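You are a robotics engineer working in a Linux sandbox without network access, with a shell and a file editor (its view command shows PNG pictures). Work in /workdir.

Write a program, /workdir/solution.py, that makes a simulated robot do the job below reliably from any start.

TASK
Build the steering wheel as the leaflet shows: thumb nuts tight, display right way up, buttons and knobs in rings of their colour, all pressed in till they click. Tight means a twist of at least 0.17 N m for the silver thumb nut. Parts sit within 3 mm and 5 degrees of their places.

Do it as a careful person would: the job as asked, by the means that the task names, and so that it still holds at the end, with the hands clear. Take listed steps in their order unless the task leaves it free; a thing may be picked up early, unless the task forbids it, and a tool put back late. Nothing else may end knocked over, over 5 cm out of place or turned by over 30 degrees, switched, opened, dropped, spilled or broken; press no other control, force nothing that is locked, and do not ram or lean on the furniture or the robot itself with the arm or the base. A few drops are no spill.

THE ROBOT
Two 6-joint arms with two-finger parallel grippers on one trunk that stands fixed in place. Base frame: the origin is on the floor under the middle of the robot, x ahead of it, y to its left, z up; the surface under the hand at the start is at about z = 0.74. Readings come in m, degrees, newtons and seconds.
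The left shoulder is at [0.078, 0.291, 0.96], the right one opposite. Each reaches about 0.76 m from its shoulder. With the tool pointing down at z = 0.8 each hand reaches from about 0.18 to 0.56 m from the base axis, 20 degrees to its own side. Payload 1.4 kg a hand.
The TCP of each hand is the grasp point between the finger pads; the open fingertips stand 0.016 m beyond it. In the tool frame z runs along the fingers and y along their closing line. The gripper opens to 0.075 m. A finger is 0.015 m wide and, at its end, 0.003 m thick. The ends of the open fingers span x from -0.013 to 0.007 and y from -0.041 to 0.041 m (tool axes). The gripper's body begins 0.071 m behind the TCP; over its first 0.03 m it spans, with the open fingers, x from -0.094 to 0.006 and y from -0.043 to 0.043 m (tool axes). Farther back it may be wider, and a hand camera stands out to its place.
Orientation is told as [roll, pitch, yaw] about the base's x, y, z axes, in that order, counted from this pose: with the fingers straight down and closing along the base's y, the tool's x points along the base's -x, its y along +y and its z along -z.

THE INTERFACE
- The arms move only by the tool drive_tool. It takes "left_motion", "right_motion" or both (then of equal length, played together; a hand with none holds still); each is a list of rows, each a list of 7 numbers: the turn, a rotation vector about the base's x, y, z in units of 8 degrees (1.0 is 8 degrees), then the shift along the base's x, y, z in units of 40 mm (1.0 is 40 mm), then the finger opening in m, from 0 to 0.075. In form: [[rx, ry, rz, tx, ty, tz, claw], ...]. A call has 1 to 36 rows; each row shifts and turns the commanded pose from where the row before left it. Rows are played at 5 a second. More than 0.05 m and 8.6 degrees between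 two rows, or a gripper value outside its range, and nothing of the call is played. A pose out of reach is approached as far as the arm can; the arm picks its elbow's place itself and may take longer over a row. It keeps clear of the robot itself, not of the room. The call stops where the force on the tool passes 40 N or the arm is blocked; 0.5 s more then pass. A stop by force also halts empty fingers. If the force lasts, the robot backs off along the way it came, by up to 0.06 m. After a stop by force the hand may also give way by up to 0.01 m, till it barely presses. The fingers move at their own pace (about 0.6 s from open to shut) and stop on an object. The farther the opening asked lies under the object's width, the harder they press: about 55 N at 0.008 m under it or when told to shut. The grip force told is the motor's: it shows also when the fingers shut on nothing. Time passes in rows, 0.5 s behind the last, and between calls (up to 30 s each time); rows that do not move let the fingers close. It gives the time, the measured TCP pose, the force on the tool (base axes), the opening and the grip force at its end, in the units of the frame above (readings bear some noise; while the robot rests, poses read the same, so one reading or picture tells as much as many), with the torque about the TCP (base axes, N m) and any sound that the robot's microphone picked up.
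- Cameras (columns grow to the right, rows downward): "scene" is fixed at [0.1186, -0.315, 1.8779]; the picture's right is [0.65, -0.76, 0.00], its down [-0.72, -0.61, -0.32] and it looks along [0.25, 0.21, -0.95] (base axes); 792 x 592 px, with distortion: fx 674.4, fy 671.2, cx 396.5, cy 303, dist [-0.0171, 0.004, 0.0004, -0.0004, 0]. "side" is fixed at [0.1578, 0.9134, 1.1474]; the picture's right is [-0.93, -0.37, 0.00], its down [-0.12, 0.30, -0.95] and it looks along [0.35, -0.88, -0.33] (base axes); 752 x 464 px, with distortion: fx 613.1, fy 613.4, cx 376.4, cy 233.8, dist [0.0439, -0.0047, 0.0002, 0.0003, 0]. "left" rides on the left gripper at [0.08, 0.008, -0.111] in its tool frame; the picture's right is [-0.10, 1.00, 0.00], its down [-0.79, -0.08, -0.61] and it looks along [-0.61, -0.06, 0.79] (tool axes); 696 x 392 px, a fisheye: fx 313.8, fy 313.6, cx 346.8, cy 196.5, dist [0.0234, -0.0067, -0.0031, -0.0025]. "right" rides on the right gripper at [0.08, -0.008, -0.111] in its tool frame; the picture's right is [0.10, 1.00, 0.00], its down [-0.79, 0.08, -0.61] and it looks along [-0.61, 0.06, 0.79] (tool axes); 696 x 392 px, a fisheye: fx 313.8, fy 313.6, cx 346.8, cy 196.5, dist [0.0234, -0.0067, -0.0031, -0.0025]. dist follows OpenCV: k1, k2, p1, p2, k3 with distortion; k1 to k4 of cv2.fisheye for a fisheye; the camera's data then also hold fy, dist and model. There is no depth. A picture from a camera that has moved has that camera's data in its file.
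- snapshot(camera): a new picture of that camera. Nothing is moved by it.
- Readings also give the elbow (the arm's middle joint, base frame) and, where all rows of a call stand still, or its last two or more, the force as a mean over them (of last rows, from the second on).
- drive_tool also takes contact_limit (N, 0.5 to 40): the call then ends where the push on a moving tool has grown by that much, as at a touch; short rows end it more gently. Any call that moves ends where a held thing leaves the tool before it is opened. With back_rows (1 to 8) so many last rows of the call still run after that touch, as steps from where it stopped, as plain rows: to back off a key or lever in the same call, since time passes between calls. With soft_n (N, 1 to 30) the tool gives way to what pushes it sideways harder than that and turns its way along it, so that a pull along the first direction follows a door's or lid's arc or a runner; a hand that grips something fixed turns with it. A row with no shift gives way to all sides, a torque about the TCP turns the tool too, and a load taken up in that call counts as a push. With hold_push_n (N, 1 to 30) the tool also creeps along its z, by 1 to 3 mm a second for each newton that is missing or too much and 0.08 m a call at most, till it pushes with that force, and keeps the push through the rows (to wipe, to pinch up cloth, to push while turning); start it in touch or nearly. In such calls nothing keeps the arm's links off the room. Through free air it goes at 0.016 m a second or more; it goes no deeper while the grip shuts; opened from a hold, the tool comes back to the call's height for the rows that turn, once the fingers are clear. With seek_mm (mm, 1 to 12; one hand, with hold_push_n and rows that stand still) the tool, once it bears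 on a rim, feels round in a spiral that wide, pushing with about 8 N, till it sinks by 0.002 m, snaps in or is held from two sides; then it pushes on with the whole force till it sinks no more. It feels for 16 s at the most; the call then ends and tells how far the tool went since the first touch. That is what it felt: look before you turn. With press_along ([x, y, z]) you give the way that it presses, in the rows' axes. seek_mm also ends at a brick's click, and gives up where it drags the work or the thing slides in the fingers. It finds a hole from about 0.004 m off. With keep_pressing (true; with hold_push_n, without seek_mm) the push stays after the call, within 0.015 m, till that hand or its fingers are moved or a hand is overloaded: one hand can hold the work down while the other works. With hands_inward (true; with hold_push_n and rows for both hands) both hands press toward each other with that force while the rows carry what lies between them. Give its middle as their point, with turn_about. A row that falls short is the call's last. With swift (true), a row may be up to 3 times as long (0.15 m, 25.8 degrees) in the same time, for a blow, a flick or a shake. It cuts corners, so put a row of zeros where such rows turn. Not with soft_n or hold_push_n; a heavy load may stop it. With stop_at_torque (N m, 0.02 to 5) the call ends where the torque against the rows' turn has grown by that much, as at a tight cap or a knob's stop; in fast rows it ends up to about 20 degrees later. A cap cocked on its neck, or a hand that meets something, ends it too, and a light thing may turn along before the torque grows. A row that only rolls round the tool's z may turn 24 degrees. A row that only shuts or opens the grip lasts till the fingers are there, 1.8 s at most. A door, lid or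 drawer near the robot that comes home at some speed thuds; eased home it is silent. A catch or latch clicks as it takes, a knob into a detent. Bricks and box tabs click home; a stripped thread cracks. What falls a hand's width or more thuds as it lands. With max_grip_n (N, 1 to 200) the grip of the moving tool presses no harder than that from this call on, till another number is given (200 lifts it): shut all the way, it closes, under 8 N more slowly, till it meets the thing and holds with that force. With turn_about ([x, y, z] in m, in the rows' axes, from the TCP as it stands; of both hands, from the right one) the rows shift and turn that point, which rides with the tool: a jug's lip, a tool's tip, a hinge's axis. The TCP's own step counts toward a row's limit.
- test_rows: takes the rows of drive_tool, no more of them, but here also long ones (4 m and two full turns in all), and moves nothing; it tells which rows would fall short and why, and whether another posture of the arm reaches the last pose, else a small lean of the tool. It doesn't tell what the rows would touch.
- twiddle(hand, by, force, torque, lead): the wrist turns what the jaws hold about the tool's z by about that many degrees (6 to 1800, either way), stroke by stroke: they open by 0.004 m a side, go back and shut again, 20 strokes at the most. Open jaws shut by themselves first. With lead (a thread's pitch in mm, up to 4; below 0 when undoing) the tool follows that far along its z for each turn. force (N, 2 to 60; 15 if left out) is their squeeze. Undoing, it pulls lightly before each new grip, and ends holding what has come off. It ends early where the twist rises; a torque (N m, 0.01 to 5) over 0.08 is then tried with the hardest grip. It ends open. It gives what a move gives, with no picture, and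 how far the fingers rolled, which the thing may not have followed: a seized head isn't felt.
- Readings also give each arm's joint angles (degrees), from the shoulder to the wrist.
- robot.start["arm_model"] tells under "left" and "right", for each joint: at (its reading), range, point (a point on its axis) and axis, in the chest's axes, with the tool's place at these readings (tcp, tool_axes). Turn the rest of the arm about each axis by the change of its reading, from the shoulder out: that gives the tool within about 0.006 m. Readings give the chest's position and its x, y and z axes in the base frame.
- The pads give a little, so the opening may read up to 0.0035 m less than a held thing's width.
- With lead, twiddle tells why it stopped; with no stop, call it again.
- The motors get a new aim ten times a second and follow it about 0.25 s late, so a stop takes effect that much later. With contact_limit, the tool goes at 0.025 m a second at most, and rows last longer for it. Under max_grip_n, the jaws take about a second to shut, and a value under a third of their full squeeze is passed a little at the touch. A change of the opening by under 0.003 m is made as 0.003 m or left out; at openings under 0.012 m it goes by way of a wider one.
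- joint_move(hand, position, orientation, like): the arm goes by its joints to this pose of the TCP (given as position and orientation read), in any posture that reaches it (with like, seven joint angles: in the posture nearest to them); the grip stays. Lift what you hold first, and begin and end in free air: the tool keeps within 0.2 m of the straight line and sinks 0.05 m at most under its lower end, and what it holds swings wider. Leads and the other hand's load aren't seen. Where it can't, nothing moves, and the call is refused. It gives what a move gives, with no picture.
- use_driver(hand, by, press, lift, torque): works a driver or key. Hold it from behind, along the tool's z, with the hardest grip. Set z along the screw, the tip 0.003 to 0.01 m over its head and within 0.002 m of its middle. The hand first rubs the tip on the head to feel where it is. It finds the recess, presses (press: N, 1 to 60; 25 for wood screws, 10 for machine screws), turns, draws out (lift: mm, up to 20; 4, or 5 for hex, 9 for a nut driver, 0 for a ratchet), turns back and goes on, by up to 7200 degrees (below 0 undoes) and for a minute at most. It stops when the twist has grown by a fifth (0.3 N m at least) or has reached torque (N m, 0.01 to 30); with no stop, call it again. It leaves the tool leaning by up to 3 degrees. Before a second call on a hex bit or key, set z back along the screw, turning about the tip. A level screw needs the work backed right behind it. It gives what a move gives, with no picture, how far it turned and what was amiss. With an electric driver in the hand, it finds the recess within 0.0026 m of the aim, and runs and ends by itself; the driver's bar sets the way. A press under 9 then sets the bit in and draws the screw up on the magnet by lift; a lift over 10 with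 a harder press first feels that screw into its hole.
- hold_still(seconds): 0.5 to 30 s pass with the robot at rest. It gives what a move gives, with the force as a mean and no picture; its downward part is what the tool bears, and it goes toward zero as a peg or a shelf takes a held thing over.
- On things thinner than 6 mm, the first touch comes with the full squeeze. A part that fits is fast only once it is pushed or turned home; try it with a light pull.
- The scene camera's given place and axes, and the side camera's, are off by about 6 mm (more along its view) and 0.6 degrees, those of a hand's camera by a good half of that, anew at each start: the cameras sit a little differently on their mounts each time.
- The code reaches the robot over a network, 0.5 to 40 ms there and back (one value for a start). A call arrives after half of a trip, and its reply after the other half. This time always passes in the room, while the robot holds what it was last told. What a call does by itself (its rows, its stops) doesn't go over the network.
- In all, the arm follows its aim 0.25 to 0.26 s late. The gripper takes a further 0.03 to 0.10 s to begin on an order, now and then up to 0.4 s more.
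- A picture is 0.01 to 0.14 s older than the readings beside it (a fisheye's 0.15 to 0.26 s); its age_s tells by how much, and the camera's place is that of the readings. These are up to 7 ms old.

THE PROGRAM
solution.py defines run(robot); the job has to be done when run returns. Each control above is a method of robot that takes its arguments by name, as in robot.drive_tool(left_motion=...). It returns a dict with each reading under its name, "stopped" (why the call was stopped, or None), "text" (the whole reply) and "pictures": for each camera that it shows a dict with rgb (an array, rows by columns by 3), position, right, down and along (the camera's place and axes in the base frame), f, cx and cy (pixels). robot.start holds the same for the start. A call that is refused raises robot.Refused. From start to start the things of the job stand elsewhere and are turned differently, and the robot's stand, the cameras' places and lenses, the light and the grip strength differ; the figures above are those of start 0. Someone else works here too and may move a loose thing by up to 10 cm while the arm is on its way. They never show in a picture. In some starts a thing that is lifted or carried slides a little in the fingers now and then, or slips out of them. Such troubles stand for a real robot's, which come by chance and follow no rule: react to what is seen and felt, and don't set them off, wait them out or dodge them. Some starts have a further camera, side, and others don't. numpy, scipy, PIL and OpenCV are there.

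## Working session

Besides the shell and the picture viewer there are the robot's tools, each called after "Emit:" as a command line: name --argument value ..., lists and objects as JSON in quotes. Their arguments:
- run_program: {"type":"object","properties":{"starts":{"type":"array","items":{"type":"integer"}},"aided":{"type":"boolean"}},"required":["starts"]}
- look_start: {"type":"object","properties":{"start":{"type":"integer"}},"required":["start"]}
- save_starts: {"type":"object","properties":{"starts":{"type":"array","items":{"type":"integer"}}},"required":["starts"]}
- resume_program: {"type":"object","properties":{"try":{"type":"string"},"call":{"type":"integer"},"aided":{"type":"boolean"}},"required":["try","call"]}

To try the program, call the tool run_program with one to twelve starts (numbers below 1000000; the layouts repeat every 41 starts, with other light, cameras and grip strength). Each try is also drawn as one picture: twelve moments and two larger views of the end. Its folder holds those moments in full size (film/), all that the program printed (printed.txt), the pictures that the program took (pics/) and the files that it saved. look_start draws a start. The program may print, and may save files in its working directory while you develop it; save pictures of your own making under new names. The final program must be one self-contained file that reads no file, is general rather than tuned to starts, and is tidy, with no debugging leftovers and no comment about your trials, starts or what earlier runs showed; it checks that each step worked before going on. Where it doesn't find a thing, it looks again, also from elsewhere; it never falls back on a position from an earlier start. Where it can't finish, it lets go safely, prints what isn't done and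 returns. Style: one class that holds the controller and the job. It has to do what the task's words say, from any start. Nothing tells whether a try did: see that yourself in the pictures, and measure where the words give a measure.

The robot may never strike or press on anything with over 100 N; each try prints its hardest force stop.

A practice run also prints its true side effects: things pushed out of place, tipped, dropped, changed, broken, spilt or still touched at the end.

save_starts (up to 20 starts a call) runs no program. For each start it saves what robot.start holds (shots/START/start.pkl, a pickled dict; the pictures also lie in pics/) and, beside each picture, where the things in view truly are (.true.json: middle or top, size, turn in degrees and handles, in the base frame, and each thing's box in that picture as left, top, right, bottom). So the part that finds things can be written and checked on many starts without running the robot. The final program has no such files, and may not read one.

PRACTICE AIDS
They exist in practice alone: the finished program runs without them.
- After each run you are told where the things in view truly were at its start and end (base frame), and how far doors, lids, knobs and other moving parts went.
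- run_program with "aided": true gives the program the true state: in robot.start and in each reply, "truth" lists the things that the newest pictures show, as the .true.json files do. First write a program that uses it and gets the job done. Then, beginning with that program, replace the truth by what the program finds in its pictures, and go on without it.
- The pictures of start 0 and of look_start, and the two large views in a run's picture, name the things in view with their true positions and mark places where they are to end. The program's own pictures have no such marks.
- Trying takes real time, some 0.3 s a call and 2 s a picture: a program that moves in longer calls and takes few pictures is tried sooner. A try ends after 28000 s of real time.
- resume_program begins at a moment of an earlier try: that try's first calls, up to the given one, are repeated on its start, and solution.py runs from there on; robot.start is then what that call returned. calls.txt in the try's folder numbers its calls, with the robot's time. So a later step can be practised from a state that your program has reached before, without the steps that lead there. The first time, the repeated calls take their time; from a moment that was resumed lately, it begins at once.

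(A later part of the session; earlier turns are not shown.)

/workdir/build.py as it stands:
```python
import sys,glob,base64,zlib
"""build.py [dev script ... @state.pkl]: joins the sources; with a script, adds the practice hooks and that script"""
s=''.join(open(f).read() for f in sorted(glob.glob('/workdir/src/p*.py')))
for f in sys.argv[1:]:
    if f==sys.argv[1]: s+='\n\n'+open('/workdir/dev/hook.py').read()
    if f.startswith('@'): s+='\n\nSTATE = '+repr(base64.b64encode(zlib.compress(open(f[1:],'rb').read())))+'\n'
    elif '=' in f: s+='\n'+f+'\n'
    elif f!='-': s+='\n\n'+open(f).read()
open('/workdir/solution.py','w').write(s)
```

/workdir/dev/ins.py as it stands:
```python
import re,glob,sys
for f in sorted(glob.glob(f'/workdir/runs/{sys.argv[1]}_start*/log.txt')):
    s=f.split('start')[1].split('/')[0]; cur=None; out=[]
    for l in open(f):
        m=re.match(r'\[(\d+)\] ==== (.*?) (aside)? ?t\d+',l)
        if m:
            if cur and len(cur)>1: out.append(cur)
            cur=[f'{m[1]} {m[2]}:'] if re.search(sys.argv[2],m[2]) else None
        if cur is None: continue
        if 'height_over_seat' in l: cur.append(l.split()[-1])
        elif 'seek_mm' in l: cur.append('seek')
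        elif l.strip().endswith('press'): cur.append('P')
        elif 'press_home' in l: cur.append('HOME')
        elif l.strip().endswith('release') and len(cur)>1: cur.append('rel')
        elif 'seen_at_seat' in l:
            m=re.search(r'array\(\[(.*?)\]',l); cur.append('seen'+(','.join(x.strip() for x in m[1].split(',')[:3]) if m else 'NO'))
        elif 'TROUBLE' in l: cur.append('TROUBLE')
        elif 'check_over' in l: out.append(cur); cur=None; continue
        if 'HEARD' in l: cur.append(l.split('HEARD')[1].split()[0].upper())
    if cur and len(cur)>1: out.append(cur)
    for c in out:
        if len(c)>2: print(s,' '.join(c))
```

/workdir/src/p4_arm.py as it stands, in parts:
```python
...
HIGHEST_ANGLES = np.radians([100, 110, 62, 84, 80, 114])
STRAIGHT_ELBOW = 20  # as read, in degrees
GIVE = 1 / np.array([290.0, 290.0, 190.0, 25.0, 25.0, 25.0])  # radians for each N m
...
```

Emit:
run_program --starts '[92]' --aided true

```text
start 92: the program ran to its end; ended at 45 s after 23 calls; force stops 0; side effects: none; picture: runs/038_start92/film.png
truly, at the start (base frame, m): shift paddle bar middle [0.329, 0.342, 0.764], turned -105.0 degrees; wheel spacer middle [0.3, -0.243, 0.747], turned 16.0 degrees; steering wheel plate middle [0.57, 0.303, 0.764], turned -66.0 degrees; clamp plate middle [0.402, -0.201, 0.744], turned -158.0 degrees; silver thumb nut middle [0.389, 0.038, 0.746], turned 140.0 degrees; silver thumb nut middle [0.435, -0.035, 0.746], turned -23.0 degrees; silver thumb nut middle [0.387, -0.036, 0.746], turned 3.0 degrees; red push button middle [0.282, -0.019, 0.749], turned 85.0 degrees; yellow push button middle [0.386, 0.183, 0.749], turned -45.0 degrees; white push button middle [0.302, -0.171, 0.749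], turned 127.0 degrees; green push button middle [0.338, 0.077, 0.758], turned -90.0 degrees; orange push button middle [0.338, -0.115, 0.758], turned -90.0 degrees; blue push button middle [0.294, 0.064, 0.749], turned 80.0 degrees; purple rotary knob middle [0.513, -0.336, 0.755], turned -83.0 degrees; gold rotary knob middle [0.382, -0.47, 0.751], turned 75.0 degrees; dash display middle [0.583, -0.359, 0.756], turned -83.0 degrees
truly, at the end (base frame, m): shift paddle bar middle [0.329, 0.342, 0.764], turned -105.0 degrees; wheel spacer middle [0.3, -0.243, 0.747], turned 16.0 degrees; steering wheel plate middle [0.57, 0.303, 0.764], turned -66.0 degrees; clamp plate middle [0.402, -0.201, 0.744], turned -158.0 degrees; silver thumb nut middle [0.389, 0.038, 0.746], turned 140.0 degrees; silver thumb nut middle [0.435, -0.035, 0.746], turned -23.0 degrees; silver thumb nut middle [0.387, -0.036, 0.746], turned 3.0 degrees; red push button middle [0.282, -0.019, 0.749], turned 85.0 degrees; yellow push button middle [0.386, 0.183, 0.749], turned -45.0 degrees; white push button middle [0.302, -0.171, 0.749], turned 127.0 degrees; green push button middle [0.338, 0.077, 0.758], turned -90.0 degrees; orange push button middle [0.338, -0.115, 0.758], turned -90.0 degrees; blue push button middle [0.294, 0.064, 0.749], turned 80.0 degrees; purple rotary knob middle [0.513, -0.336, 0.755], turned -83.0 degrees; gold rotary knob middle [0.382, -0.47, 0.751], turned 75.0 degrees; dash display middle [0.583, -0.359, 0.756], turned -83.0 degrees
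Not done: paddle bar, spacer, wheel plate, clamp plate, thumb nut 1, thumb nut 2, thumb nut 3, white button, blue button, yellow button, orange button, red button, green button, purple knob, gold knob, display, left grip, right grip.
```

```bash
cd /workdir && cut -c1-250 runs/038_start92/log.txt; cat runs/038_start92/printed.txt | cut -c1-200
```

```text
[1]     d r n13 t3 [ 168 -559  971  -70    8   -1] e101  F [ 1.2 -0.9  0.1] tz -0.03 w75.0 g0   
[2]     d l n11 t6 [571 146 900 -16  20   0] e38  F [-0.1  0.8  0.5] tz 0.04 w75.0 g0   
[3]     d l n2 t7 [571 146 900 -16  20   0] e38  F [-3.3  1.9 -0.8] tz 0.0 w75.0 g0   
[4]     d l n6 t8 [587 141 900 -16  21   0] e18 {'hold_push_n': 8} F [-1.9  0.8  0. ] tz 0.02 w75.0 g0   {'left hand out of reach, ': "row 5 (row 5: the arm can't take that pose from this posture; short by 0.0 m and 0.0 degrees)"}
[5] ok? True [16.9, 42.1, 0.0, 51.6, 67.2, 89.8, 0.6] [523.1 159.6 955.4 -16.4  18.4  -0.4] None
[6]     d l n6 t11 [ 530  158 1002  -16   21    0] e34  F [-3.4  1.4 -2.4] tz 0.0 w75.0 g0   
[6] ok? True [16.8, 45.9, 0.0, 34.4, 77.9, 89.7, 0.6] [ 530.2  158.  1002.   -16.4   21.1   -0.5]
[7]     d l n7 t13 [583 144 885 -16  20   0] e33  F [-0.8  0.  -0.1] tz 0.03 w75.0 g0   
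[8]     d l n3 t14 [581 145 876 -17  19   0] e35  F [ 3.5 -2.2  0. ] tz 0.02 w75.0 g0   
[9]     d l n6 t15 [600 139 884 -17  22   0] e18 {'hold_push_n': 20} F [-0.6  0.3  0.6] tz 0.01 w75.0 g0   {'left hand out of reach, ': "row 2 (row 2: the arm can't take that pose from this posture; short by 0.0 m and 0.0 degrees)"}
[10] ok? True [16.7, 43.6, 0.0, 53.3, 62.5, 89.8, 0.2] [536.2 157.7 938.5 -16.6  20.   -0.3] None
[11]     d l n6 t18 [544 156 985 -17  23   0] e40  F [-3.2  0.5 -0.3] tz -0.02 w75.0 g0   
[11] ok? True [16.6, 45.6, 0.0, 39.5, 71.4, 89.7, 0.2] [544.3 156.1 984.8 -16.6  22.9  -0.4]
[12]     d l n7 t20 [581 142 862 -17  20   0] e41  F [-4.   1.2 -0.4] tz -0.02 w75.0 g0   
[13]     d l n2 t21 [582 142 861 -17  20   0] e42  F [ 1.4 -0.9  0.7] tz -0.03 w75.0 g0   
[14]     d l n6 t22 [605 135 864 -17  22   0] e19 {'hold_push_n': 14} F [-1.1  0.6  0.2] tz 0.01 w75.0 g0   {'left hand out of reach, ': "row 3 (row 3: the arm can't take that pose from this posture; short by 0.0 m and 0.0 degrees)"}
[15] ok? True [16.9, 44.8, 0.0, 55.5, 58.9, 89.9, 0.2] [541.7 154.1 919.3 -16.8  20.2  -0.2] None
[16]     d l n6 t25 [550 152 966 -17  23   0] e42  F [-3.5  0.7 -1.7] tz 0.01 w75.0 g0   
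[16] ok? True [16.9, 46.5, 0.0, 42.3, 67.9, 89.8, 0.2] [550.  152.1 965.7 -16.8  22.7  -0.2]
[17]     d l n21 t30 [169 559 970  70   8   0] e101  F [-0.1  1.   1.2] tz -0.01 w75.0 g0   
[18]     d r n23 t35 [ 583 -145  862   16   21    0] e42  F [-3.9 -0.4  0. ] tz -0.02 w75.0 g0   
[19]     d r n3 t36 [ 584 -144  862   16   21    1] e42  F [-0.6 -0.8  0.2] tz -0.03 w75.0 g0   
[20]     d r n6 t37 [ 603 -138  863   16   22    1] e22 {'hold_push_n': 20} F [-2.  -0.6  0. ] tz -0.07 w75.0 g0   {'right hand out of reach,': "row 3 (row 3: the arm can't take that pose from this posture; short by 0.0 m and 0.0 degrees)"}
[21] ok? True [16.6, 44.5, 0.0, 56.2, 58.9, 89.6, 0.6] [ 540.1 -156.8  918.7   16.2   19.8    0.6] None
[22]     d r n6 t40 [ 547 -157  965   16   22    1] e45  F [-0.8 -0.2 -0.3] tz -0.01 w75.0 g0   
[22] ok? True [16.4, 45.3, 0.0, 44.6, 67.2, 89.6, 0.5] [ 546.8 -156.5  965.3   16.    22.4    0.5]
[23]     d r n21 t45 [ 169 -558  968  -69    8    0] e102  F [ 0.6 -0.8  0.2] tz 0.02 w75.0 g0   
[23] END t45
Not done: paddle bar, spacer, wheel plate, clamp plate, thumb nut 1, thumb nut 2, thumb nut 3, white button, blue button, yellow button, orange button, red button, green button, purple knob, gold knob
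```

```bash
cd /workdir && sed -i 's/^STRAIGHT_ELBOW = 20/STRAIGHT_ELBOW = 24/' src/p4_arm.py && cd dev && cat smoke.py | head -60 && (time timeout 500 python smoke.py 12 17 2>&1 | tail -50 | cut -c1-170)
```

```text
"""runs the job against a perfect stand-in robot without pictures"""
import sys,os,pickle,glob,json,time
os.makedirs('/tmp/smoke',exist_ok=True); os.chdir('/tmp/smoke')
exec(compile(''.join(open(f).read() for f in sorted(glob.glob('/workdir/src/p*.py')))+'\n'+open('/workdir/dev/hook.py').read(),'src','exec'))
PICS=False
def truth(s):
    seen={}
    for f in sorted(glob.glob(f'/workdir/shots/{s}/pics/*.true.json')):
        d=json.load(open(f))
        for t in (d if isinstance(d,list) else d['things']): seen[(t['name'],tuple(t['centre']))]=t
    return list(seen.values())
class Fake:
    class Refused(Exception): pass
    def __init__(s,st): s.start=st; s.T={h:told_tool(st,h) for h in HANDS}; s.w={h:.075 for h in HANDS}; s.t=0; s.b=None; s.n=0; s.worst=9
    def drive_tool(s,**k):
        h='left' if 'left_motion' in k else 'right'; m=3 if k.get('swift') else 1; r={'stopped':None}
        assert 1<=len(k[h+'_motion'])<=36
        for row in k[h+'_motion']:
            row=np.array(row); assert np.linalg.norm(row[:3])*8<8.6*m and np.linalg.norm(row[3:6])*.04<.05*m and 0<=row[6]<=.075,row
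            s.T[h]=nudge(s.T[h],np.r_[row[3:6]*.04,np.radians(row[:3]*8)]); s.w[h]=row[6]; s.t+=.2
            if joint_room(arm_angles(h,s.T[h]))<-1: say('BEYOND',np.degrees(arm_angles(h,s.T[h])))
        s.t+=.5
        if len(k[h+'_motion'])==3 and not np.any(np.abs(k[h+'_motion'][2][:6])>1e-9) and s.b.pressing: r['heard']='snap'
        for g in HANDS:
            r[g+'_position']=s.T[g][:3,3]; r[g+'_orientation']=Rotation.from_matrix((s.T[g]@TOOL_DOWN)[:3,:3]).as_euler('xyz',degrees=True)
            r[g+'_grip_width']=(.021 if .012<s.w[g]<.02 else s.w[g]) if s.w[g]>0 else s.want; r[g+'_gripper_force']=24; r[g+'_contact_force']=[0,0,0]; r[g+'_torque']=[0,0,.5*(0<s.w[g]<.016)]
        r['time']=s.t; s.last=r; return r
    def hold_still(s,seconds): return {k:v for k,v in s.last.items() if k!='heard'}
def world(s,yaw0=180):
    st=pickle.load(open(f'/workdir/shots/{s}/start.pkl','rb')); f=Fake(st); f.want=.02; b=WheelBuilder(f); out,b.bare=pickle.load(open(f'/workdir/dev/worlds/world{s}.pkl','rb')); L=truth(s)
    if 'jig' not in out:
        J={0:(.487,-.043),8:(.44,-.11),12:(.49,-.05),20:(.44,-.14),21:(.44,-.04),24:(.44,.0),33:(.49,-.1),37:(.44,-.1),34:(.49,0)}[s]; out['jig']=shift(*J,TABLE)@spin('z',-90)
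    for n,d in (('rack',shift(0,-.198)),('tray',shift(.31,.01)),('leaflet',shift(0,.195)@b.fixtures[3]['rests'][0])): out.setdefault(n,out['jig']@d)
    for p in b.parts:
        n=p['name']
        if n not in NAMES: continue
        t=[t for t in L if t['name']==NAMES[n][0]][int(n[-1])-1 if 'nut' in n else 0]
        if t['tilt']>30: out[n]=pose(t['centre'])@spin('z',t['yaw']+yaw0)@spin('y',t['tilt'])@shift(z=-.0005)
        else: out[n]=pose(t['centre'])@spin('z',t['yaw'])@pose(-np.array(NAMES[n][1])*MM)
    b.known=set(out)
    for n,P in out.items(): b.believe(n,P,spread_of(1,1,1,1,1,1))
    b.snap=lambda c:{'name':c}; b.observe=lambda *a,**k:True; b.measure=lambda *a,**k:{'merit':1.0}
    b.inspect=lambda h,p:b.look_at(h,b.centre(p)); b.search=lambda items:None
    b.seen_at_seat=lambda h,p:np.r_[0,0,.0065*(p['kind']=='nut' and p['name'] not in b.efforts),0,0,0]; b.height_over_seat=lambda:0.0
    pick=b.pick
    def pick2(p,w):
        f.want=(w['widths'] if 'lying' in w else p['holds']['widths'][0] if not is_round(p) or abs(w['poses'][2,1])<.6 else w['widths'])-.001; pick(p,w)
    b.pick=pick2; f.b=b; b.pressing=False; press=b.press
    def press2(h,n,m): b.pressing=True; press(h,n,m); b.pressing=False
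    b.press=press2; b.touch_down=lambda h,d: b.glide(h,shift(z=-min(d,.012))@b.tool(h))
    return b
if __name__=='__main__':
    for s in sys.argv[1:]:
        _log=open(f'log{s}.txt','w'); _state['fails']={}; t=time.time(); b=world(int(s)); b.run(); print(s,'robot time %.0f'%b.reading['time'],'calls',_state['calls'],'cpu %.0f'%(time.time()-t),flush=True)
Traceback (most recent call last):
  File "/workdir/dev/smoke.py", line 54, in <module>
    _log=open(f'log{s}.txt','w'); _state['fails']={}; t=time.time(); b=world(int(s)); b.run(); print(s,'robot time %.0f'%b.reading['time'],'calls',_state['calls'],'cpu %.
                                                                                      ~~~~~^^
  File "src", line 2383, in run
  File "src", line 2298, in attempt
  File "src", line 2377, in build
  File "src", line 2352, in fit
  File "src", line 2512, in _work2
  File "src", line 2333, in work_on
  File "src", line 2298, in attempt
  File "src", line 2482, in g
  File "src", line 2309, in advance
  File "src", line 2482, in g
  File "src", line 1934, in locate
  File "src", line 1502, in take_turn
  File "src", line 1695, in park
  File "src", line 2482, in g
  File "src", line 1686, in travel
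  File "src", line 2482, in g
  File "src", line 1618, in drive
KeyError: 'left_joint angles'
real	0m17.848s
user	0m12.111s
sys	0m1.511s
```

```bash
cd /workdir/dev && sed -i "s/r\[g+'_gripper_force'\]=24;/r[g+'_gripper_force']=24; r[g+'_joint angles']=[0,0,0,90+np.degrees(arm_angles(g,s.T[g])[2]),0,0,0];/" smoke.py && (timeout 550 python smoke.py 12 17 2>&1 | tail -20 | cut -c1-170 & timeout 550 python smoke.py 20 21 2>&1 | tail -20 | cut -c1-170; wait); grep -c "====" /tmp/smoke/log{12,17,20,21}.txt; grep "TROUBLE\|BEYOND" /tmp/smoke/log{12,17,20,21}.txt | head
```

```text
The steering wheel is built.
12 robot time 1252 calls 535 cpu 126
The steering wheel is built.
17 robot time 1218 calls 1070 cpu 129
The steering wheel is built.
20 robot time 1124 calls 509 cpu 128
The steering wheel is built.
21 robot time 1218 calls 1054 cpu 173
/tmp/smoke/log12.txt:23
/tmp/smoke/log17.txt:23
/tmp/smoke/log20.txt:21
/tmp/smoke/log21.txt:24
```

```bash
cd /workdir && python build.py - MAXFAIL=10 MAXCALLS=1700 && cp -r src src_039 && rm -rf runs/035_start*/pics && du -sh /workdir
```

```text
2.8G	/workdir
```

Emit:
run_program --starts '[217,218,219,220,221,222,223,224,225,243,244,245]' --aided true

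```text
start 217: the program ran to its end; ended at 2199 s after 1114 calls; force stops 0; side effects: none; picture: runs/039_start217/film.png
truly, at the start (base frame, m): shift paddle bar middle [0.291, 0.258, 0.764], turned -67.0 degrees; wheel spacer middle [0.369, -0.177, 0.747], turned 165.0 degrees; steering wheel plate middle [0.532, 0.217, 0.764], turned -101.0 degrees; clamp plate middle [0.284, -0.357, 0.744], turned -101.0 degrees; silver thumb nut middle [0.342, 0.058, 0.746], turned -109.0 degrees; silver thumb nut middle [0.341, -0.006, 0.746], turned -109.0 degrees; silver thumb nut middle [0.379, -0.109, 0.746], turned -115.0 degrees; red push button middle [0.236, -0.117, 0.749], turned -98.0 degrees; yellow push button middle [0.235, 0.084, 0.749], turned 64.0 degrees; white push button middle [0.243, -0.217, 0.749], turned -1.0 degrees; green push button middle [0.288, 0.027, 0.758], turned -90.0 degrees; orange push button middle [0.344, -0.261, 0.749], turned 28.0 degrees; blue push button middle [0.232, -0.048, 0.749], turned 143.0 degrees; purple rotary knob middle [0.282, -0.278, 0.751], turned 170.0 degrees; gold rotary knob middle [0.631, -0.496, 0.751], turned 76.0 degrees; dash display middle [0.503, -0.42, 0.756], turned -95.0 degrees
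truly, at the end (base frame, m): shift paddle bar middle [0.487, -0.045, 0.782], turned -90.0 degrees; wheel spacer middle [0.479, -0.045, 0.791], turned -90.0 degrees; steering wheel plate middle [0.498, -0.046, 0.8], turned -90.0 degrees; clamp plate middle [0.479, -0.045, 0.806], turned -90.0 degrees; silver thumb nut middle [0.497, -0.018, 0.816], turned -133.0 degrees; silver thumb nut middle [0.497, -0.072, 0.816], turned -125.0 degrees; silver thumb nut middle [0.461, -0.045, 0.816], turned -103.0 degrees; red push button middle [0.549, 0.053, 0.803], turned 176.0 degrees; yellow push button middle [0.559, 0.02, 0.803], turned 127.0 degrees; white push button middle [0.523, 0.016, 0.803], turned 151.0 degrees; green push button middle [0.549, -0.143, 0.803], turned -125.0 degrees; orange push button middle [0.559, -0.11, 0.803], turned -160.0 degrees; blue push button middle [0.523, -0.108, 0.803], turned -143.0 degrees; purple rotary knob middle [0.451, 0.008, 0.805], turned 99.0 degrees; gold rotary knob middle [0.451, -0.1, 0.805], turned 121.0 degrees; dash display middle [0.549, -0.045, 0.806], turned -90.0 degrees
The steering wheel is built.

start 218: the program ran to its end; ended at 2250 s after 1100 calls; force stops 0; side effects: none; picture: runs/039_start218/film.png
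truly, at the start (base frame, m): shift paddle bar middle [0.364, 0.185, 0.764], turned -78.0 degrees; wheel spacer middle [0.388, -0.372, 0.747], turned 63.0 degrees; steering wheel plate middle [0.581, 0.156, 0.764], turned -89.0 degrees; clamp plate middle [0.745, -0.576, 0.744], turned 84.0 degrees; silver thumb nut middle [0.388, -0.07, 0.746], turned 109.0 degrees; silver thumb nut middle [0.395, -0.14, 0.746], turned -120.0 degrees; silver thumb nut middle [0.411, -0.279, 0.746], turned 63.0 degrees; red push button middle [0.396, -0.218, 0.749], turned -49.0 degrees; yellow push button middle [0.295, -0.027, 0.749], turned 12.0 degrees; white push button middle [0.298, -0.181, 0.749], turned 47.0 degrees; green push button middle [0.271, -0.074, 0.749], turned 87.0 degrees; orange push button middle [0.284, -0.288, 0.749], turned -36.0 degrees; blue push button middle [0.284, -0.114, 0.749], turned -61.0 degrees; purple rotary knob middle [0.514, -0.472, 0.755], turned -89.0 degrees; gold rotary knob middle [0.514, -0.532, 0.755], turned -89.0 degrees; dash display middle [0.7, -0.452, 0.752], turned -165.0 degrees
truly, at the end (base frame, m): shift paddle bar middle [0.536, -0.145, 0.782], turned -90.0 degrees; wheel spacer middle [0.529, -0.146, 0.791], turned -90.0 degrees; steering wheel plate middle [0.548, -0.146, 0.8], turned -90.0 degrees; clamp plate middle [0.53, -0.145, 0.806], turned -90.0 degrees; silver thumb nut middle [0.547, -0.172, 0.816], turned 101.0 degrees; silver thumb nut middle [0.547, -0.118, 0.816], turned -143.0 degrees; silver thumb nut middle [0.511, -0.145, 0.816], turned 62.0 degrees; red push button middle [0.599, -0.048, 0.803], turned 143.0 degrees; yellow push button middle [0.609, -0.081, 0.803], turned 152.0 degrees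; white push button middle [0.573, -0.084, 0.803], turned 129.0 degrees; green push button middle [0.598, -0.244, 0.803], turned -180.0 degrees; orange push button middle [0.609, -0.211, 0.803], turned 146.0 degrees; blue push button middle [0.573, -0.208, 0.803], turned -146.0 degrees; purple rotary knob middle [0.501, -0.092, 0.805], turned -38.0 degrees; gold rotary knob middle [0.501, -0.2, 0.805], turned -51.0 degrees; dash display middle [0.599, -0.146, 0.806], turned -90.0 degrees
The steering wheel is built.

start 219: the program ran to its end; ended at 2155 s after 1077 calls; force stops 0; side effects: none; picture: runs/039_start219/film.png
truly, at the start (base frame, m): shift paddle bar middle [0.383, 0.258, 0.764], turned -120.0 degrees; wheel spacer middle [0.361, -0.236, 0.747], turned 73.0 degrees; steering wheel plate middle [0.629, 0.225, 0.764], turned -123.0 degrees; clamp plate middle [0.385, -0.517, 0.744], turned -92.0 degrees; silver thumb nut middle [0.383, 0.02, 0.746], turned 53.0 degrees; silver thumb nut middle [0.378, -0.099, 0.746], turned -101.0 degrees; silver thumb nut middle [0.38, -0.155, 0.746], turned -96.0 degrees; red push button middle [0.288, -0.119, 0.758], turned -90.0 degrees; yellow push button middle [0.232, 0.118, 0.749], turned 160.0 degrees; white push button middle [0.32, -0.046, 0.749], turned -86.0 degrees; green push button middle [0.285, 0.093, 0.749], turned 115.0 degrees; orange push button middle [0.238, -0.272, 0.749], turned 69.0 degrees; blue push button middle [0.231, -0.134, 0.749], turned 19.0 degrees; purple rotary knob middle [0.46, -0.427, 0.755], turned -89.0 degrees; gold rotary knob middle [0.544, -0.6, 0.751], turned 170.0 degrees; dash display middle [0.683, -0.491, 0.752], turned 32.0 degrees
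truly, at the end (base frame, m): shift paddle bar middle [0.487, -0.096, 0.782], turned -90.0 degrees; wheel spacer middle [0.479, -0.095, 0.791], turned -90.0 degrees; steering wheel plate middle [0.498, -0.095, 0.8], turned -91.0 degrees; clamp plate middle [0.479, -0.095, 0.806], turned -91.0 degrees; silver thumb nut middle [0.497, -0.068, 0.816], turned 95.0 degrees; silver thumb nut middle [0.461, -0.095, 0.816], turned -102.0 degrees; silver thumb nut middle [0.497, -0.122, 0.816], turned -85.0 degrees; red push button middle [0.55, 0.002, 0.803], turned -54.0 degrees; yellow push button middle [0.559, -0.031, 0.803], turned -180.0 degrees; white push button middle [0.523, -0.034, 0.803], turned -165.0 degrees; green push button middle [0.548, -0.194, 0.803], turned -92.0 degrees; orange push button middle [0.558, -0.161, 0.803], turned 145.0 degrees; blue push button middle [0.522, -0.158, 0.803], turned 160.0 degrees; purple rotary knob middle [0.451, -0.041, 0.805], turned -41.0 degrees; gold rotary knob middle [0.45, -0.149, 0.805], turned -145.0 degrees; dash display middle [0.549, -0.096, 0.806], turned -91.0 degrees
Trouble: the thumb nut 3 is not tight.
The steering wheel is built.

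start 220: the program ran to its end; ended at 2447 s after 1187 calls; force stops 1, the hardest at 44 N; side effects: none; picture: runs/039_start220/film.png
truly, at the start (base frame, m): shift paddle bar middle [0.378, 0.246, 0.764], turned -96.0 degrees; wheel spacer middle [0.432, -0.536, 0.747], turned 160.0 degrees; steering wheel plate middle [0.548, 0.301, 0.764], turned -81.0 degrees; clamp plate middle [0.34, -0.355, 0.744], turned 80.0 degrees; silver thumb nut middle [0.434, 0.061, 0.746], turned -168.0 degrees; silver thumb nut middle [0.42, -0.014, 0.746], turned -71.0 degrees; silver thumb nut middle [0.42, -0.09, 0.746], turned 44.0 degrees; red push button middle [0.353, -0.089, 0.758], turned -92.0 degrees; yellow push button middle [0.413, 0.114, 0.749], turned 27.0 degrees; white push button middle [0.286, -0.095, 0.749], turned 39.0 degrees; green push button middle [0.333, 0.105, 0.749], turned 172.0 degrees; orange push button middle [0.406, -0.264, 0.749], turned -119.0 degrees; blue push button middle [0.288, 0.005, 0.749], turned 119.0 degrees; purple rotary knob middle [0.548, -0.358, 0.755], turned -90.0 degrees; gold rotary knob middle [0.51, -0.544, 0.751], turned 24.0 degrees; dash display middle [0.615, -0.388, 0.756], turned -90.0 degrees
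truly, at the end (base frame, m): shift paddle bar middle [0.537, -0.045, 0.782], turned -91.0 degrees; wheel spacer middle [0.529, -0.045, 0.791], turned -90.0 degrees; steering wheel plate middle [0.549, -0.045, 0.8], turned -90.0 degrees; clamp plate middle [0.53, -0.045, 0.806], turned -90.0 degrees; silver thumb nut middle [0.511, -0.045, 0.816], turned -174.0 degrees; silver thumb nut middle [0.547, -0.018, 0.816], turned -86.0 degrees; silver thumb nut middle [0.547, -0.072, 0.816], turned 47.0 degrees; red push button middle [0.599, 0.053, 0.803], turned -64.0 degrees; yellow push button middle [0.609, 0.02, 0.803], turned 74.0 degrees; white push button middle [0.573, 0.017, 0.803], turned -154.0 degrees; green push button middle [0.6, -0.143, 0.803], turned -90.0 degrees; orange push button middle [0.61, -0.11, 0.803], turned -166.0 degrees; blue push button middle [0.574, -0.107, 0.803], turned -129.0 degrees; purple rotary knob middle [0.501, 0.008, 0.805], turned -53.0 degrees; gold rotary knob middle [0.502, -0.1, 0.805], turned 97.0 degrees; dash display middle [0.6, -0.045, 0.806], turned -90.0 degrees
Trouble: the thumb nut 2 is not tight.
Trouble: the thumb nut 3 is not tight.
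Trouble: the blue button slipped out of the fingers.
The steering wheel is built.

start 221: the program ran to its end; ended at 3188 s after 1496 calls; force stops 1, the hardest at 42 N; side effects: none; picture: runs/039_start221/film.png
truly, at the start (base frame, m): shift paddle bar middle [0.41, 0.363, 0.764], turned -121.0 degrees; wheel spacer middle [0.439, -0.153, 0.747], turned 16.0 degrees; steering wheel plate middle [0.641, 0.308, 0.764], turned -98.0 degrees; clamp plate middle [0.418, -0.35, 0.744], turned -150.0 degrees; silver thumb nut middle [0.459, 0.13, 0.746], turned 91.0 degrees; silver thumb nut middle [0.457, -0.017, 0.746], turned -118.0 degrees; silver thumb nut middle [0.46, 0.036, 0.746], turned -87.0 degrees; red push button middle [0.321, -0.024, 0.749], turned -135.0 degrees; yellow push button middle [0.437, 0.188, 0.749], turned 71.0 degrees; white push button middle [0.337, -0.101, 0.749], turned -120.0 degrees; green push button middle [0.388, 0.127, 0.758], turned -90.0 degrees; orange push button middle [0.334, -0.209, 0.749], turned 9.0 degrees; blue push button middle [0.351, 0.092, 0.749], turned 175.0 degrees; purple rotary knob middle [0.542, -0.279, 0.755], turned -88.0 degrees; gold rotary knob middle [0.472, -0.437, 0.751], turned 130.0 degrees; dash display middle [0.61, -0.307, 0.756], turned -88.0 degrees
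truly, at the end (base frame, m): shift paddle bar middle [0.587, 0.055, 0.782], turned -91.0 degrees; wheel spacer middle [0.58, 0.054, 0.791], turned -90.0 degrees; steering wheel plate middle [0.598, 0.054, 0.8], turned -90.0 degrees; clamp plate middle [0.578, 0.055, 0.806], turned -90.0 degrees; silver thumb nut middle [0.561, 0.055, 0.816], turned 67.0 degrees; silver thumb nut middle [0.597, 0.082, 0.816], turned -87.0 degrees; silver thumb nut middle [0.597, 0.028, 0.816], turned -79.0 degrees; red push button middle [0.649, 0.152, 0.803], turned 144.0 degrees; yellow push button middle [0.659, 0.119, 0.803], turned 140.0 degrees; white push button middle [0.623, 0.116, 0.803], turned 177.0 degrees; green push button middle [0.649, -0.044, 0.803], turned -114.0 degrees; orange push button middle [0.659, -0.011, 0.803], turned -130.0 degrees; blue push button middle [0.623, -0.008, 0.803], turned -114.0 degrees; purple rotary knob middle [0.551, 0.108, 0.805], turned -68.0 degrees; gold rotary knob middle [0.551, 0.0, 0.805], turned -174.0 degrees; dash display middle [0.649, 0.054, 0.806], turned -90.0 degrees
Trouble: the display slipped out of the fingers.
Trouble: the display has turned in the fingers.
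Trouble: the display does not sit at its seat.
Trouble: the right grip slipped out of the fingers.
Trouble: the right grip slipped out of the fingers.
The steering wheel is built.

start 222: the program ran to its end; ended at 2187 s after 1091 calls; force stops 0; side effects: none; picture: runs/039_start222/film.png
truly, at the start (base frame, m): shift paddle bar middle [0.27, 0.385, 0.764], turned -105.0 degrees; wheel spacer middle [0.366, -0.108, 0.747], turned -102.0 degrees; steering wheel plate middle [0.54, 0.396, 0.764], turned -105.0 degrees; clamp plate middle [0.259, -0.242, 0.744], turned -95.0 degrees; silver thumb nut middle [0.367, 0.151, 0.746], turned 100.0 degrees; silver thumb nut middle [0.388, 0.097, 0.746], turned 139.0 degrees; silver thumb nut middle [0.389, -0.015, 0.746], turned -74.0 degrees; red push button middle [0.219, -0.044, 0.749], turned -178.0 degrees; yellow push button middle [0.278, 0.245, 0.749], turned -136.0 degrees; white push button middle [0.371, -0.19, 0.749], turned 18.0 degrees; green push button middle [0.386, 0.215, 0.749], turned 152.0 degrees; orange push button middle [0.275, -0.162, 0.749], turned 102.0 degrees; blue push button middle [0.353, 0.049, 0.749], turned -132.0 degrees; purple rotary knob middle [0.502, -0.297, 0.755], turned -83.0 degrees; gold rotary knob middle [0.432, -0.446, 0.751], turned -76.0 degrees; dash display middle [0.572, -0.318, 0.756], turned -83.0 degrees
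truly, at the end (base frame, m): shift paddle bar middle [0.487, 0.054, 0.782], turned -90.0 degrees; wheel spacer middle [0.479, 0.055, 0.791], turned -90.0 degrees; steering wheel plate middle [0.498, 0.054, 0.8], turned -90.0 degrees; clamp plate middle [0.48, 0.055, 0.806], turned -90.0 degrees; silver thumb nut middle [0.461, 0.055, 0.816], turned 79.0 degrees; silver thumb nut middle [0.497, 0.082, 0.816], turned 91.0 degrees; silver thumb nut middle [0.497, 0.028, 0.816], turned -40.0 degrees; red push button middle [0.548, 0.153, 0.803], turned 147.0 degrees; yellow push button middle [0.558, 0.12, 0.803], turned 119.0 degrees; white push button middle [0.522, 0.117, 0.803], turned -165.0 degrees; green push button middle [0.55, -0.043, 0.803], turned -142.0 degrees; orange push button middle [0.559, -0.01, 0.803], turned -138.0 degrees; blue push button middle [0.523, -0.007, 0.803], turned -90.0 degrees; purple rotary knob middle [0.45, 0.108, 0.805], turned -22.0 degrees; gold rotary knob middle [0.451, 0.0, 0.805], turned 28.0 degrees; dash display middle [0.549, 0.055, 0.806], turned -90.0 degrees
Trouble: the paddle bar does not sit at its seat.
Trouble: the paddle bar is not where it was.
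The steering wheel is built.

start 223: the program ran to its end; ended at 2293 s after 1113 calls; force stops 0; side effects: none; picture: runs/039_start223/film.png
truly, at the start (base frame, m): shift paddle bar middle [0.377, 0.164, 0.764], turned -87.0 degrees; wheel spacer middle [0.363, -0.414, 0.747], turned 138.0 degrees; steering wheel plate middle [0.535, 0.166, 0.764], turned -90.0 degrees; clamp plate middle [0.658, -0.292, 0.744], turned -89.0 degrees; silver thumb nut middle [0.406, -0.085, 0.746], turned 138.0 degrees; silver thumb nut middle [0.407, -0.285, 0.746], turned 15.0 degrees; silver thumb nut middle [0.407, -0.21, 0.746], turned 64.0 degrees; red push button middle [0.338, -0.169, 0.758], turned -90.0 degrees; yellow push button middle [0.308, 0.081, 0.749], turned -71.0 degrees; white push button middle [0.338, -0.217, 0.758], turned -90.0 degrees; green push button middle [0.283, -0.043, 0.749], turned -154.0 degrees; orange push button middle [0.317, -0.313, 0.749], turned -138.0 degrees; blue push button middle [0.292, -0.217, 0.749], turned 139.0 degrees; purple rotary knob middle [0.45, -0.451, 0.751], turned -4.0 degrees; gold rotary knob middle [0.347, -0.54, 0.751], turned -29.0 degrees; dash display middle [0.577, -0.506, 0.756], turned -90.0 degrees
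truly, at the end (base frame, m): shift paddle bar middle [0.536, -0.145, 0.782], turned -90.0 degrees; wheel spacer middle [0.529, -0.145, 0.791], turned -90.0 degrees; steering wheel plate middle [0.548, -0.146, 0.8], turned -90.0 degrees; clamp plate middle [0.529, -0.145, 0.806], turned -90.0 degrees; silver thumb nut middle [0.547, -0.118, 0.816], turned 120.0 degrees; silver thumb nut middle [0.511, -0.145, 0.816], turned 10.0 degrees; silver thumb nut middle [0.547, -0.172, 0.816], turned 64.0 degrees; red push button middle [0.6, -0.048, 0.803], turned -137.0 degrees; yellow push button middle [0.609, -0.081, 0.803], turned 127.0 degrees; white push button middle [0.573, -0.084, 0.803], turned -136.0 degrees; green push button middle [0.599, -0.244, 0.803], turned -140.0 degrees; orange push button middle [0.609, -0.211, 0.803], turned 166.0 degrees; blue push button middle [0.573, -0.208, 0.803], turned -177.0 degrees; purple rotary knob middle [0.501, -0.092, 0.805], turned 50.0 degrees; gold rotary knob middle [0.501, -0.2, 0.805], turned 27.0 degrees; dash display middle [0.599, -0.146, 0.806], turned -91.0 degrees
Trouble: the clamp plate does not show under the fingers.
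Trouble: the clamp plate does not go in.
Trouble: the thumb nut 2 is not tight.
The steering wheel is built.

start 224: the program ran to its end; ended at 2288 s after 1100 calls; force stops 0; side effects: none; picture: runs/039_start224/film.png
truly, at the start (base frame, m): shift paddle bar middle [0.37, 0.251, 0.764], turned -98.0 degrees; wheel spacer middle [0.622, -0.158, 0.747], turned 113.0 degrees; steering wheel plate middle [0.566, 0.268, 0.764], turned -111.0 degrees; clamp plate middle [0.331, -0.312, 0.744], turned 116.0 degrees; silver thumb nut middle [0.402, 0.077, 0.746], turned -65.0 degrees; silver thumb nut middle [0.424, -0.167, 0.746], turned -96.0 degrees; silver thumb nut middle [0.408, -0.107, 0.746], turned 21.0 degrees; red push button middle [0.338, -0.069, 0.758], turned -90.0 degrees; yellow push button middle [0.269, 0.061, 0.749], turned 160.0 degrees; white push button middle [0.338, -0.217, 0.749], turned -73.0 degrees; green push button middle [0.281, 0.007, 0.749], turned -142.0 degrees; orange push button middle [0.412, -0.344, 0.749], turned 149.0 degrees; blue push button middle [0.387, 0.008, 0.749], turned -14.0 degrees; purple rotary knob middle [0.551, -0.386, 0.755], turned -80.0 degrees; gold rotary knob middle [0.488, -0.569, 0.751], turned -130.0 degrees; dash display middle [0.623, -0.403, 0.756], turned -80.0 degrees
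truly, at the end (base frame, m): shift paddle bar middle [0.537, -0.046, 0.782], turned -90.0 degrees; wheel spacer middle [0.529, -0.045, 0.791], turned -90.0 degrees; steering wheel plate middle [0.548, -0.045, 0.8], turned -90.0 degrees; clamp plate middle [0.529, -0.045, 0.806], turned -90.0 degrees; silver thumb nut middle [0.511, -0.045, 0.816], turned -99.0 degrees; silver thumb nut middle [0.547, -0.072, 0.816], turned -82.0 degrees; silver thumb nut middle [0.547, -0.018, 0.816], turned 24.0 degrees; red push button middle [0.599, 0.053, 0.803], turned -71.0 degrees; yellow push button middle [0.609, 0.02, 0.803], turned 115.0 degrees; white push button middle [0.573, 0.017, 0.803], turned -176.0 degrees; green push button middle [0.599, -0.143, 0.803], turned -172.0 degrees; orange push button middle [0.609, -0.11, 0.803], turned -104.0 degrees; blue push button middle [0.573, -0.107, 0.803], turned 161.0 degrees; purple rotary knob middle [0.501, 0.009, 0.805], turned -34.0 degrees; gold rotary knob middle [0.501, -0.099, 0.805], turned -71.0 degrees; dash display middle [0.599, -0.045, 0.806], turned -90.0 degrees
Trouble: the thumb nut 1 is not tight.
The steering wheel is built.

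start 225: the program ran to its end; ended at 2779 s after 1331 calls; force stops 4, the hardest at 44 N; side effects: none; picture: runs/039_start225/film.png
truly, at the start (base frame, m): shift paddle bar middle [0.218, 0.159, 0.764], turned -83.0 degrees; wheel spacer middle [0.568, -0.472, 0.747], turned -73.0 degrees; steering wheel plate middle [0.486, 0.082, 0.764], turned -98.0 degrees; clamp plate middle [0.512, -0.151, 0.744], turned -153.0 degrees; silver thumb nut middle [0.317, -0.07, 0.746], turned 111.0 degrees; silver thumb nut middle [0.329, -0.276, 0.746], turned -52.0 degrees; silver thumb nut middle [0.294, -0.152, 0.746], turned 143.0 degrees; red push button middle [0.238, -0.169, 0.758], turned -90.0 degrees; yellow push button middle [0.239, 0.021, 0.749], turned 178.0 degrees; white push button middle [0.295, -0.204, 0.749], turned -134.0 degrees; green push button middle [0.183, -0.067, 0.749], turned 132.0 degrees; orange push button middle [0.201, -0.344, 0.749], turned -142.0 degrees; blue push button middle [0.238, -0.121, 0.758], turned -90.0 degrees; purple rotary knob middle [0.275, -0.599, 0.751], turned -63.0 degrees; gold rotary knob middle [0.345, -0.641, 0.751], turned 76.0 degrees; dash display middle [0.477, -0.515, 0.756], turned -90.0 degrees
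truly, at the end (base frame, m): shift paddle bar middle [0.437, -0.145, 0.782], turned -91.0 degrees; wheel spacer middle [0.429, -0.145, 0.791], turned -91.0 degrees; steering wheel plate middle [0.448, -0.145, 0.8], turned -90.0 degrees; clamp plate middle [0.429, -0.145, 0.806], turned -90.0 degrees; silver thumb nut middle [0.447, -0.118, 0.816], turned 89.0 degrees; silver thumb nut middle [0.411, -0.145, 0.816], turned -56.0 degrees; silver thumb nut middle [0.447, -0.172, 0.816], turned 66.0 degrees; red push button middle [0.499, -0.047, 0.803], turned -58.0 degrees; yellow push button middle [0.509, -0.08, 0.803], turned 119.0 degrees; white push button middle [0.473, -0.083, 0.803], turned -160.0 degrees; green push button middle [0.499, -0.243, 0.803], turned 160.0 degrees; orange push button middle [0.493, -0.199, 0.811], turned 159.0 degrees; blue push button middle [0.473, -0.207, 0.803], turned -153.0 degrees; purple rotary knob middle [0.401, -0.091, 0.805], turned 29.0 degrees; gold rotary knob middle [0.401, -0.199, 0.805], turned 139.0 degrees; dash display middle [0.499, -0.145, 0.806], turned -90.0 degrees
Trouble: the clamp plate does not show under the fingers.
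Trouble: the orange button did not click.
Trouble: the orange button did not click.
Trouble: the orange button did not click.
Trouble: the orange button is held askew.
Trouble: the orange button does not sit at its seat.
Trouble: the orange button is not where it was.
Trouble: the orange button is not where it was.
Trouble: the orange button is not where it was.
Trouble: the orange button is not where it was.
Trouble: the orange button is not where it was.
Trouble: the right grip has turned in the fingers.
GIVE UP orange button
The steering wheel is built.

start 243: the program ran to its end; ended at 2719 s after 1283 calls; force stops 0; side effects: none; picture: runs/039_start243/film.png
truly, at the start (base frame, m): shift paddle bar middle [0.413, 0.159, 0.764], turned -86.0 degrees; wheel spacer middle [0.679, -0.133, 0.747], turned 36.0 degrees; steering wheel plate middle [0.64, 0.174, 0.764], turned -92.0 degrees; clamp plate middle [0.366, -0.383, 0.744], turned -178.0 degrees; silver thumb nut middle [0.475, -0.082, 0.746], turned 54.0 degrees; silver thumb nut middle [0.468, -0.16, 0.746], turned -69.0 degrees; silver thumb nut middle [0.466, -0.273, 0.746], turned -12.0 degrees; red push button middle [0.421, -0.257, 0.749], turned -92.0 degrees; yellow push button middle [0.333, 0.045, 0.749], turned 172.0 degrees; white push button middle [0.357, -0.318, 0.749], turned 84.0 degrees; green push button middle [0.338, -0.106, 0.749], turned 19.0 degrees; orange push button middle [0.319, -0.168, 0.749], turned -75.0 degrees; blue push button middle [0.388, -0.121, 0.758], turned -90.0 degrees; purple rotary knob middle [0.617, -0.475, 0.755], turned -93.0 degrees; gold rotary knob middle [0.509, -0.578, 0.751], turned 22.0 degrees; dash display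 middle [0.682, -0.509, 0.756], turned -93.0 degrees
truly, at the end (base frame, m): shift paddle bar middle [0.587, -0.145, 0.782], turned -90.0 degrees; wheel spacer middle [0.579, -0.145, 0.791], turned -90.0 degrees; steering wheel plate middle [0.597, -0.145, 0.8], turned -90.0 degrees; clamp plate middle [0.579, -0.145, 0.806], turned -90.0 degrees; silver thumb nut middle [0.561, -0.145, 0.816], turned 21.0 degrees; silver thumb nut middle [0.597, -0.118, 0.816], turned -55.0 degrees; silver thumb nut middle [0.597, -0.172, 0.816], turned 8.0 degrees; red push button middle [0.648, -0.047, 0.803], turned 112.0 degrees; yellow push button middle [0.658, -0.08, 0.803], turned 96.0 degrees; white push button middle [0.622, -0.083, 0.803], turned 166.0 degrees; green push button middle [0.649, -0.243, 0.803], turned 162.0 degrees; orange push button middle [0.659, -0.21, 0.803], turned -117.0 degrees; blue push button middle [0.623, -0.207, 0.803], turned -108.0 degrees; purple rotary knob middle [0.55, -0.091, 0.805], turned -40.0 degrees; gold rotary knob middle [0.551, -0.199, 0.805], turned 70.0 degrees; dash display middle [0.648, -0.145, 0.806], turned -91.0 degrees
Trouble: the seat of the yellow button does not show.
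Trouble: the fingers did not shut on the display.
Trouble: the display has turned in the fingers.
The steering wheel is built.

start 244: the program ran to its end; ended at 2543 s after 1172 calls; force stops 0; side effects: none; picture: runs/039_start244/film.png
truly, at the start (base frame, m): shift paddle bar middle [0.45, 0.254, 0.764], turned -82.0 degrees; wheel spacer middle [0.708, -0.09, 0.747], turned 174.0 degrees; steering wheel plate middle [0.646, 0.154, 0.764], turned -96.0 degrees; clamp plate middle [0.38, -0.257, 0.744], turned 170.0 degrees; silver thumb nut middle [0.487, 0.007, 0.746], turned 173.0 degrees; silver thumb nut middle [0.471, -0.042, 0.746], turned -99.0 degrees; silver thumb nut middle [0.467, -0.123, 0.746], turned -36.0 degrees; red push button middle [0.316, -0.06, 0.749], turned -140.0 degrees; yellow push button middle [0.436, 0.102, 0.749], turned -74.0 degrees; white push button middle [0.339, -0.165, 0.749], turned -93.0 degrees; green push button middle [0.388, 0.027, 0.758], turned -90.0 degrees; orange push button middle [0.506, -0.239, 0.749], turned 133.0 degrees; blue push button middle [0.444, 0.03, 0.749], turned -150.0 degrees; purple rotary knob middle [0.467, -0.313, 0.751], turned 126.0 degrees; gold rotary knob middle [0.51, -0.489, 0.751], turned 61.0 degrees; dash display middle [0.698, -0.36, 0.756], turned -73.0 degrees
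truly, at the end (base frame, m): shift paddle bar middle [0.587, -0.045, 0.782], turned -91.0 degrees; wheel spacer middle [0.579, -0.045, 0.791], turned -90.0 degrees; steering wheel plate middle [0.598, -0.046, 0.8], turned -90.0 degrees; clamp plate middle [0.578, -0.045, 0.806], turned -90.0 degrees; silver thumb nut middle [0.597, -0.018, 0.816], turned 170.0 degrees; silver thumb nut middle [0.561, -0.045, 0.816], turned -116.0 degrees; silver thumb nut middle [0.597, -0.072, 0.816], turned -40.0 degrees; red push button middle [0.649, 0.052, 0.803], turned 151.0 degrees; yellow push button middle [0.659, 0.019, 0.803], turned 66.0 degrees; white push button middle [0.623, 0.016, 0.803], turned 162.0 degrees; green push button middle [0.649, -0.144, 0.803], turned -116.0 degrees; orange push button middle [0.659, -0.111, 0.803], turned 178.0 degrees; blue push button middle [0.623, -0.108, 0.803], turned 157.0 degrees; purple rotary knob middle [0.551, 0.008, 0.805], turned 157.0 degrees; gold rotary knob middle [0.551, -0.1, 0.805], turned 95.0 degrees; dash display middle [0.649, -0.046, 0.806], turned -90.0 degrees
Trouble: the thumb nut 2 is not tight.
Trouble: the thumb nut 3 is not tight.
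The steering wheel is built.

start 245: the program ran to its end; ended at 3486 s after 1541 calls; force stops 0; side effects: none; picture: runs/039_start245/film.png
truly, at the start (base frame, m): shift paddle bar middle [0.381, 0.287, 0.764], turned -92.0 degrees; wheel spacer middle [0.467, -0.333, 0.747], turned 36.0 degrees; steering wheel plate middle [0.595, 0.311, 0.764], turned -101.0 degrees; clamp plate middle [0.386, -0.475, 0.744], turned 84.0 degrees; silver thumb nut middle [0.472, -0.112, 0.746], turned -104.0 degrees; silver thumb nut middle [0.461, 0.075, 0.746], turned -120.0 degrees; silver thumb nut middle [0.474, -0.236, 0.746], turned -130.0 degrees; red push button middle [0.388, -0.069, 0.758], turned -90.0 degrees; yellow push button middle [0.363, 0.157, 0.749], turned -101.0 degrees; white push button middle [0.43, -0.126, 0.749], turned 79.0 degrees; green push button middle [0.328, 0.063, 0.749], turned -115.0 degrees; orange push button middle [0.413, -0.241, 0.749], turned -73.0 degrees; blue push button middle [0.438, -0.06, 0.749], turned -79.0 degrees; purple rotary knob middle [0.636, -0.397, 0.755], turned -89.0 degrees; gold rotary knob middle [0.542, -0.504, 0.751], turned -52.0 degrees; dash display middle [0.704, -0.425, 0.756], turned -89.0 degrees
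truly, at the end (base frame, m): shift paddle bar middle [0.587, -0.046, 0.782], turned -89.0 degrees; wheel spacer middle [0.579, -0.045, 0.791], turned -90.0 degrees; steering wheel plate middle [0.597, -0.045, 0.8], turned -90.0 degrees; clamp plate middle [0.578, -0.045, 0.806], turned -90.0 degrees; silver thumb nut middle [0.561, -0.045, 0.816], turned -107.0 degrees; silver thumb nut middle [0.597, -0.072, 0.816], turned -154.0 degrees; silver thumb nut middle [0.597, -0.018, 0.816], turned -126.0 degrees; red push button middle [0.649, 0.052, 0.802], turned -79.0 degrees; yellow push button middle [0.659, 0.019, 0.802], turned 116.0 degrees; white push button middle [0.623, 0.016, 0.802], turned 71.0 degrees; green push button middle [0.648, -0.144, 0.802], turned -151.0 degrees; orange push button middle [0.658, -0.111, 0.802], turned -131.0 degrees; blue push button middle [0.622, -0.108, 0.802], turned -165.0 degrees; purple rotary knob middle [0.551, 0.009, 0.805], turned -41.0 degrees; gold rotary knob middle [0.55, -0.099, 0.805], turned 4.0 degrees; dash display middle [0.725, -0.423, 0.756], turned -81.0 degrees
Trouble: the thumb nut 2 is not tight.
Trouble: the fingers did not shut on the display.
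Trouble: the display is not where it was.
Trouble: the display is not where it was.
Trouble: the display does not show under the fingers.
Trouble: the display does not show under the fingers.
Trouble: the display is not where it was.
Trouble: the display is not where it was.
Trouble: the display is not where it was.
Trouble: the display is not where it was.
Trouble: the display is not where it was.
GIVE UP display
The steering wheel is built.
```

```bash
cd /workdir; grep -n "====\|TROUBLE" runs/039_start225/log.txt | grep -A1 "orange" | cut -c1-120 | head -60; python dev/ins.py 039 "orange" | grep ^225
```

```text
823:[591] ==== orange button  t1293
935:[664] TROUBLE in advance the orange button did not click
938:[665] ==== red button  t1445
--
1101:[784] ==== orange button  t1664
1123:[802] TROUBLE in advance the orange button did not click
1126:[803] ==== orange button  t1687
1147:[820] TROUBLE in advance the orange button did not click
1150:[821] ==== orange button  t1709
1169:[835] TROUBLE in plan_load the orange button is held askew
1172:[836] TROUBLE in plan_load the orange button is held askew
1183:[844] ==== orange button  t1771
1221:[873] TROUBLE in confirm the orange button does not sit at its seat
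1224:[874] ==== orange button  t1822
1234:[882] TROUBLE in inspect the orange button is not where it was
1237:[883] ==== orange button  t1845
1274:[936] TROUBLE in inspect the orange button is not where it was
1277:[937] ==== orange button  t1984
1314:[990] TROUBLE in inspect the orange button is not where it was
1317:[991] ==== orange button  t2120
1354:[1044] TROUBLE in inspect the orange button is not where it was
1357:[1045] ==== orange button  t2253
1394:[1098] TROUBLE in inspect the orange button is not where it was
1397:[1099] ==== purple knob  t2388
225 591 orange button: 12.1 seek 7.4 12.1 seek 5.6 P -0.1 rel seen0.5,-0.2,2.2 seen0.4,-0.2,2.7 HOME P seen-0.2,0.,-1. TROUBLE
225 784 orange button: HOME P seen-0.2,0.,-0.4 TROUBLE
225 803 orange button: HOME P seen0.1,-0.2,1.7 TROUBLE
225 821 orange button: TROUBLE TROUBLE rel
225 844 orange button: seen-0.6,-0.5,-1. HOME P seenNO seenNO seenNO TROUBLE
```

```bash
cd /workdir && grep -n "====\|TROUBLE" runs/039_start245/log.txt | grep -A1 "display" | cut -c1-120 | head -60
```

```text
1331:[997] ==== display  t2202
1349:[1014] TROUBLE in pick the fingers did not shut on the display
1352:[1015] ==== display  t2231
1363:[1027] TROUBLE in inspect the display is not where it was
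1366:[1028] ==== display  t2257
1403:[1084] TROUBLE in inspect the display is not where it was
1406:[1085] ==== display  t2409
1447:[1144] TROUBLE in approach the display does not show under the fingers
1450:[1145] ==== display  t2576
1465:[1158] TROUBLE in approach the display does not show under the fingers
1468:[1159] ==== display  t2608
1474:[1167] TROUBLE in inspect the display is not where it was
1477:[1168] ==== display  t2630
1513:[1224] TROUBLE in inspect the display is not where it was
1516:[1225] ==== display  t2785
1553:[1281] TROUBLE in inspect the display is not where it was
1556:[1282] ==== display  t2941
1594:[1338] TROUBLE in inspect the display is not where it was
1597:[1339] ==== display  t3102
1633:[1394] TROUBLE in inspect the display is not where it was
1636:[1395] ==== left grip  t3260
```

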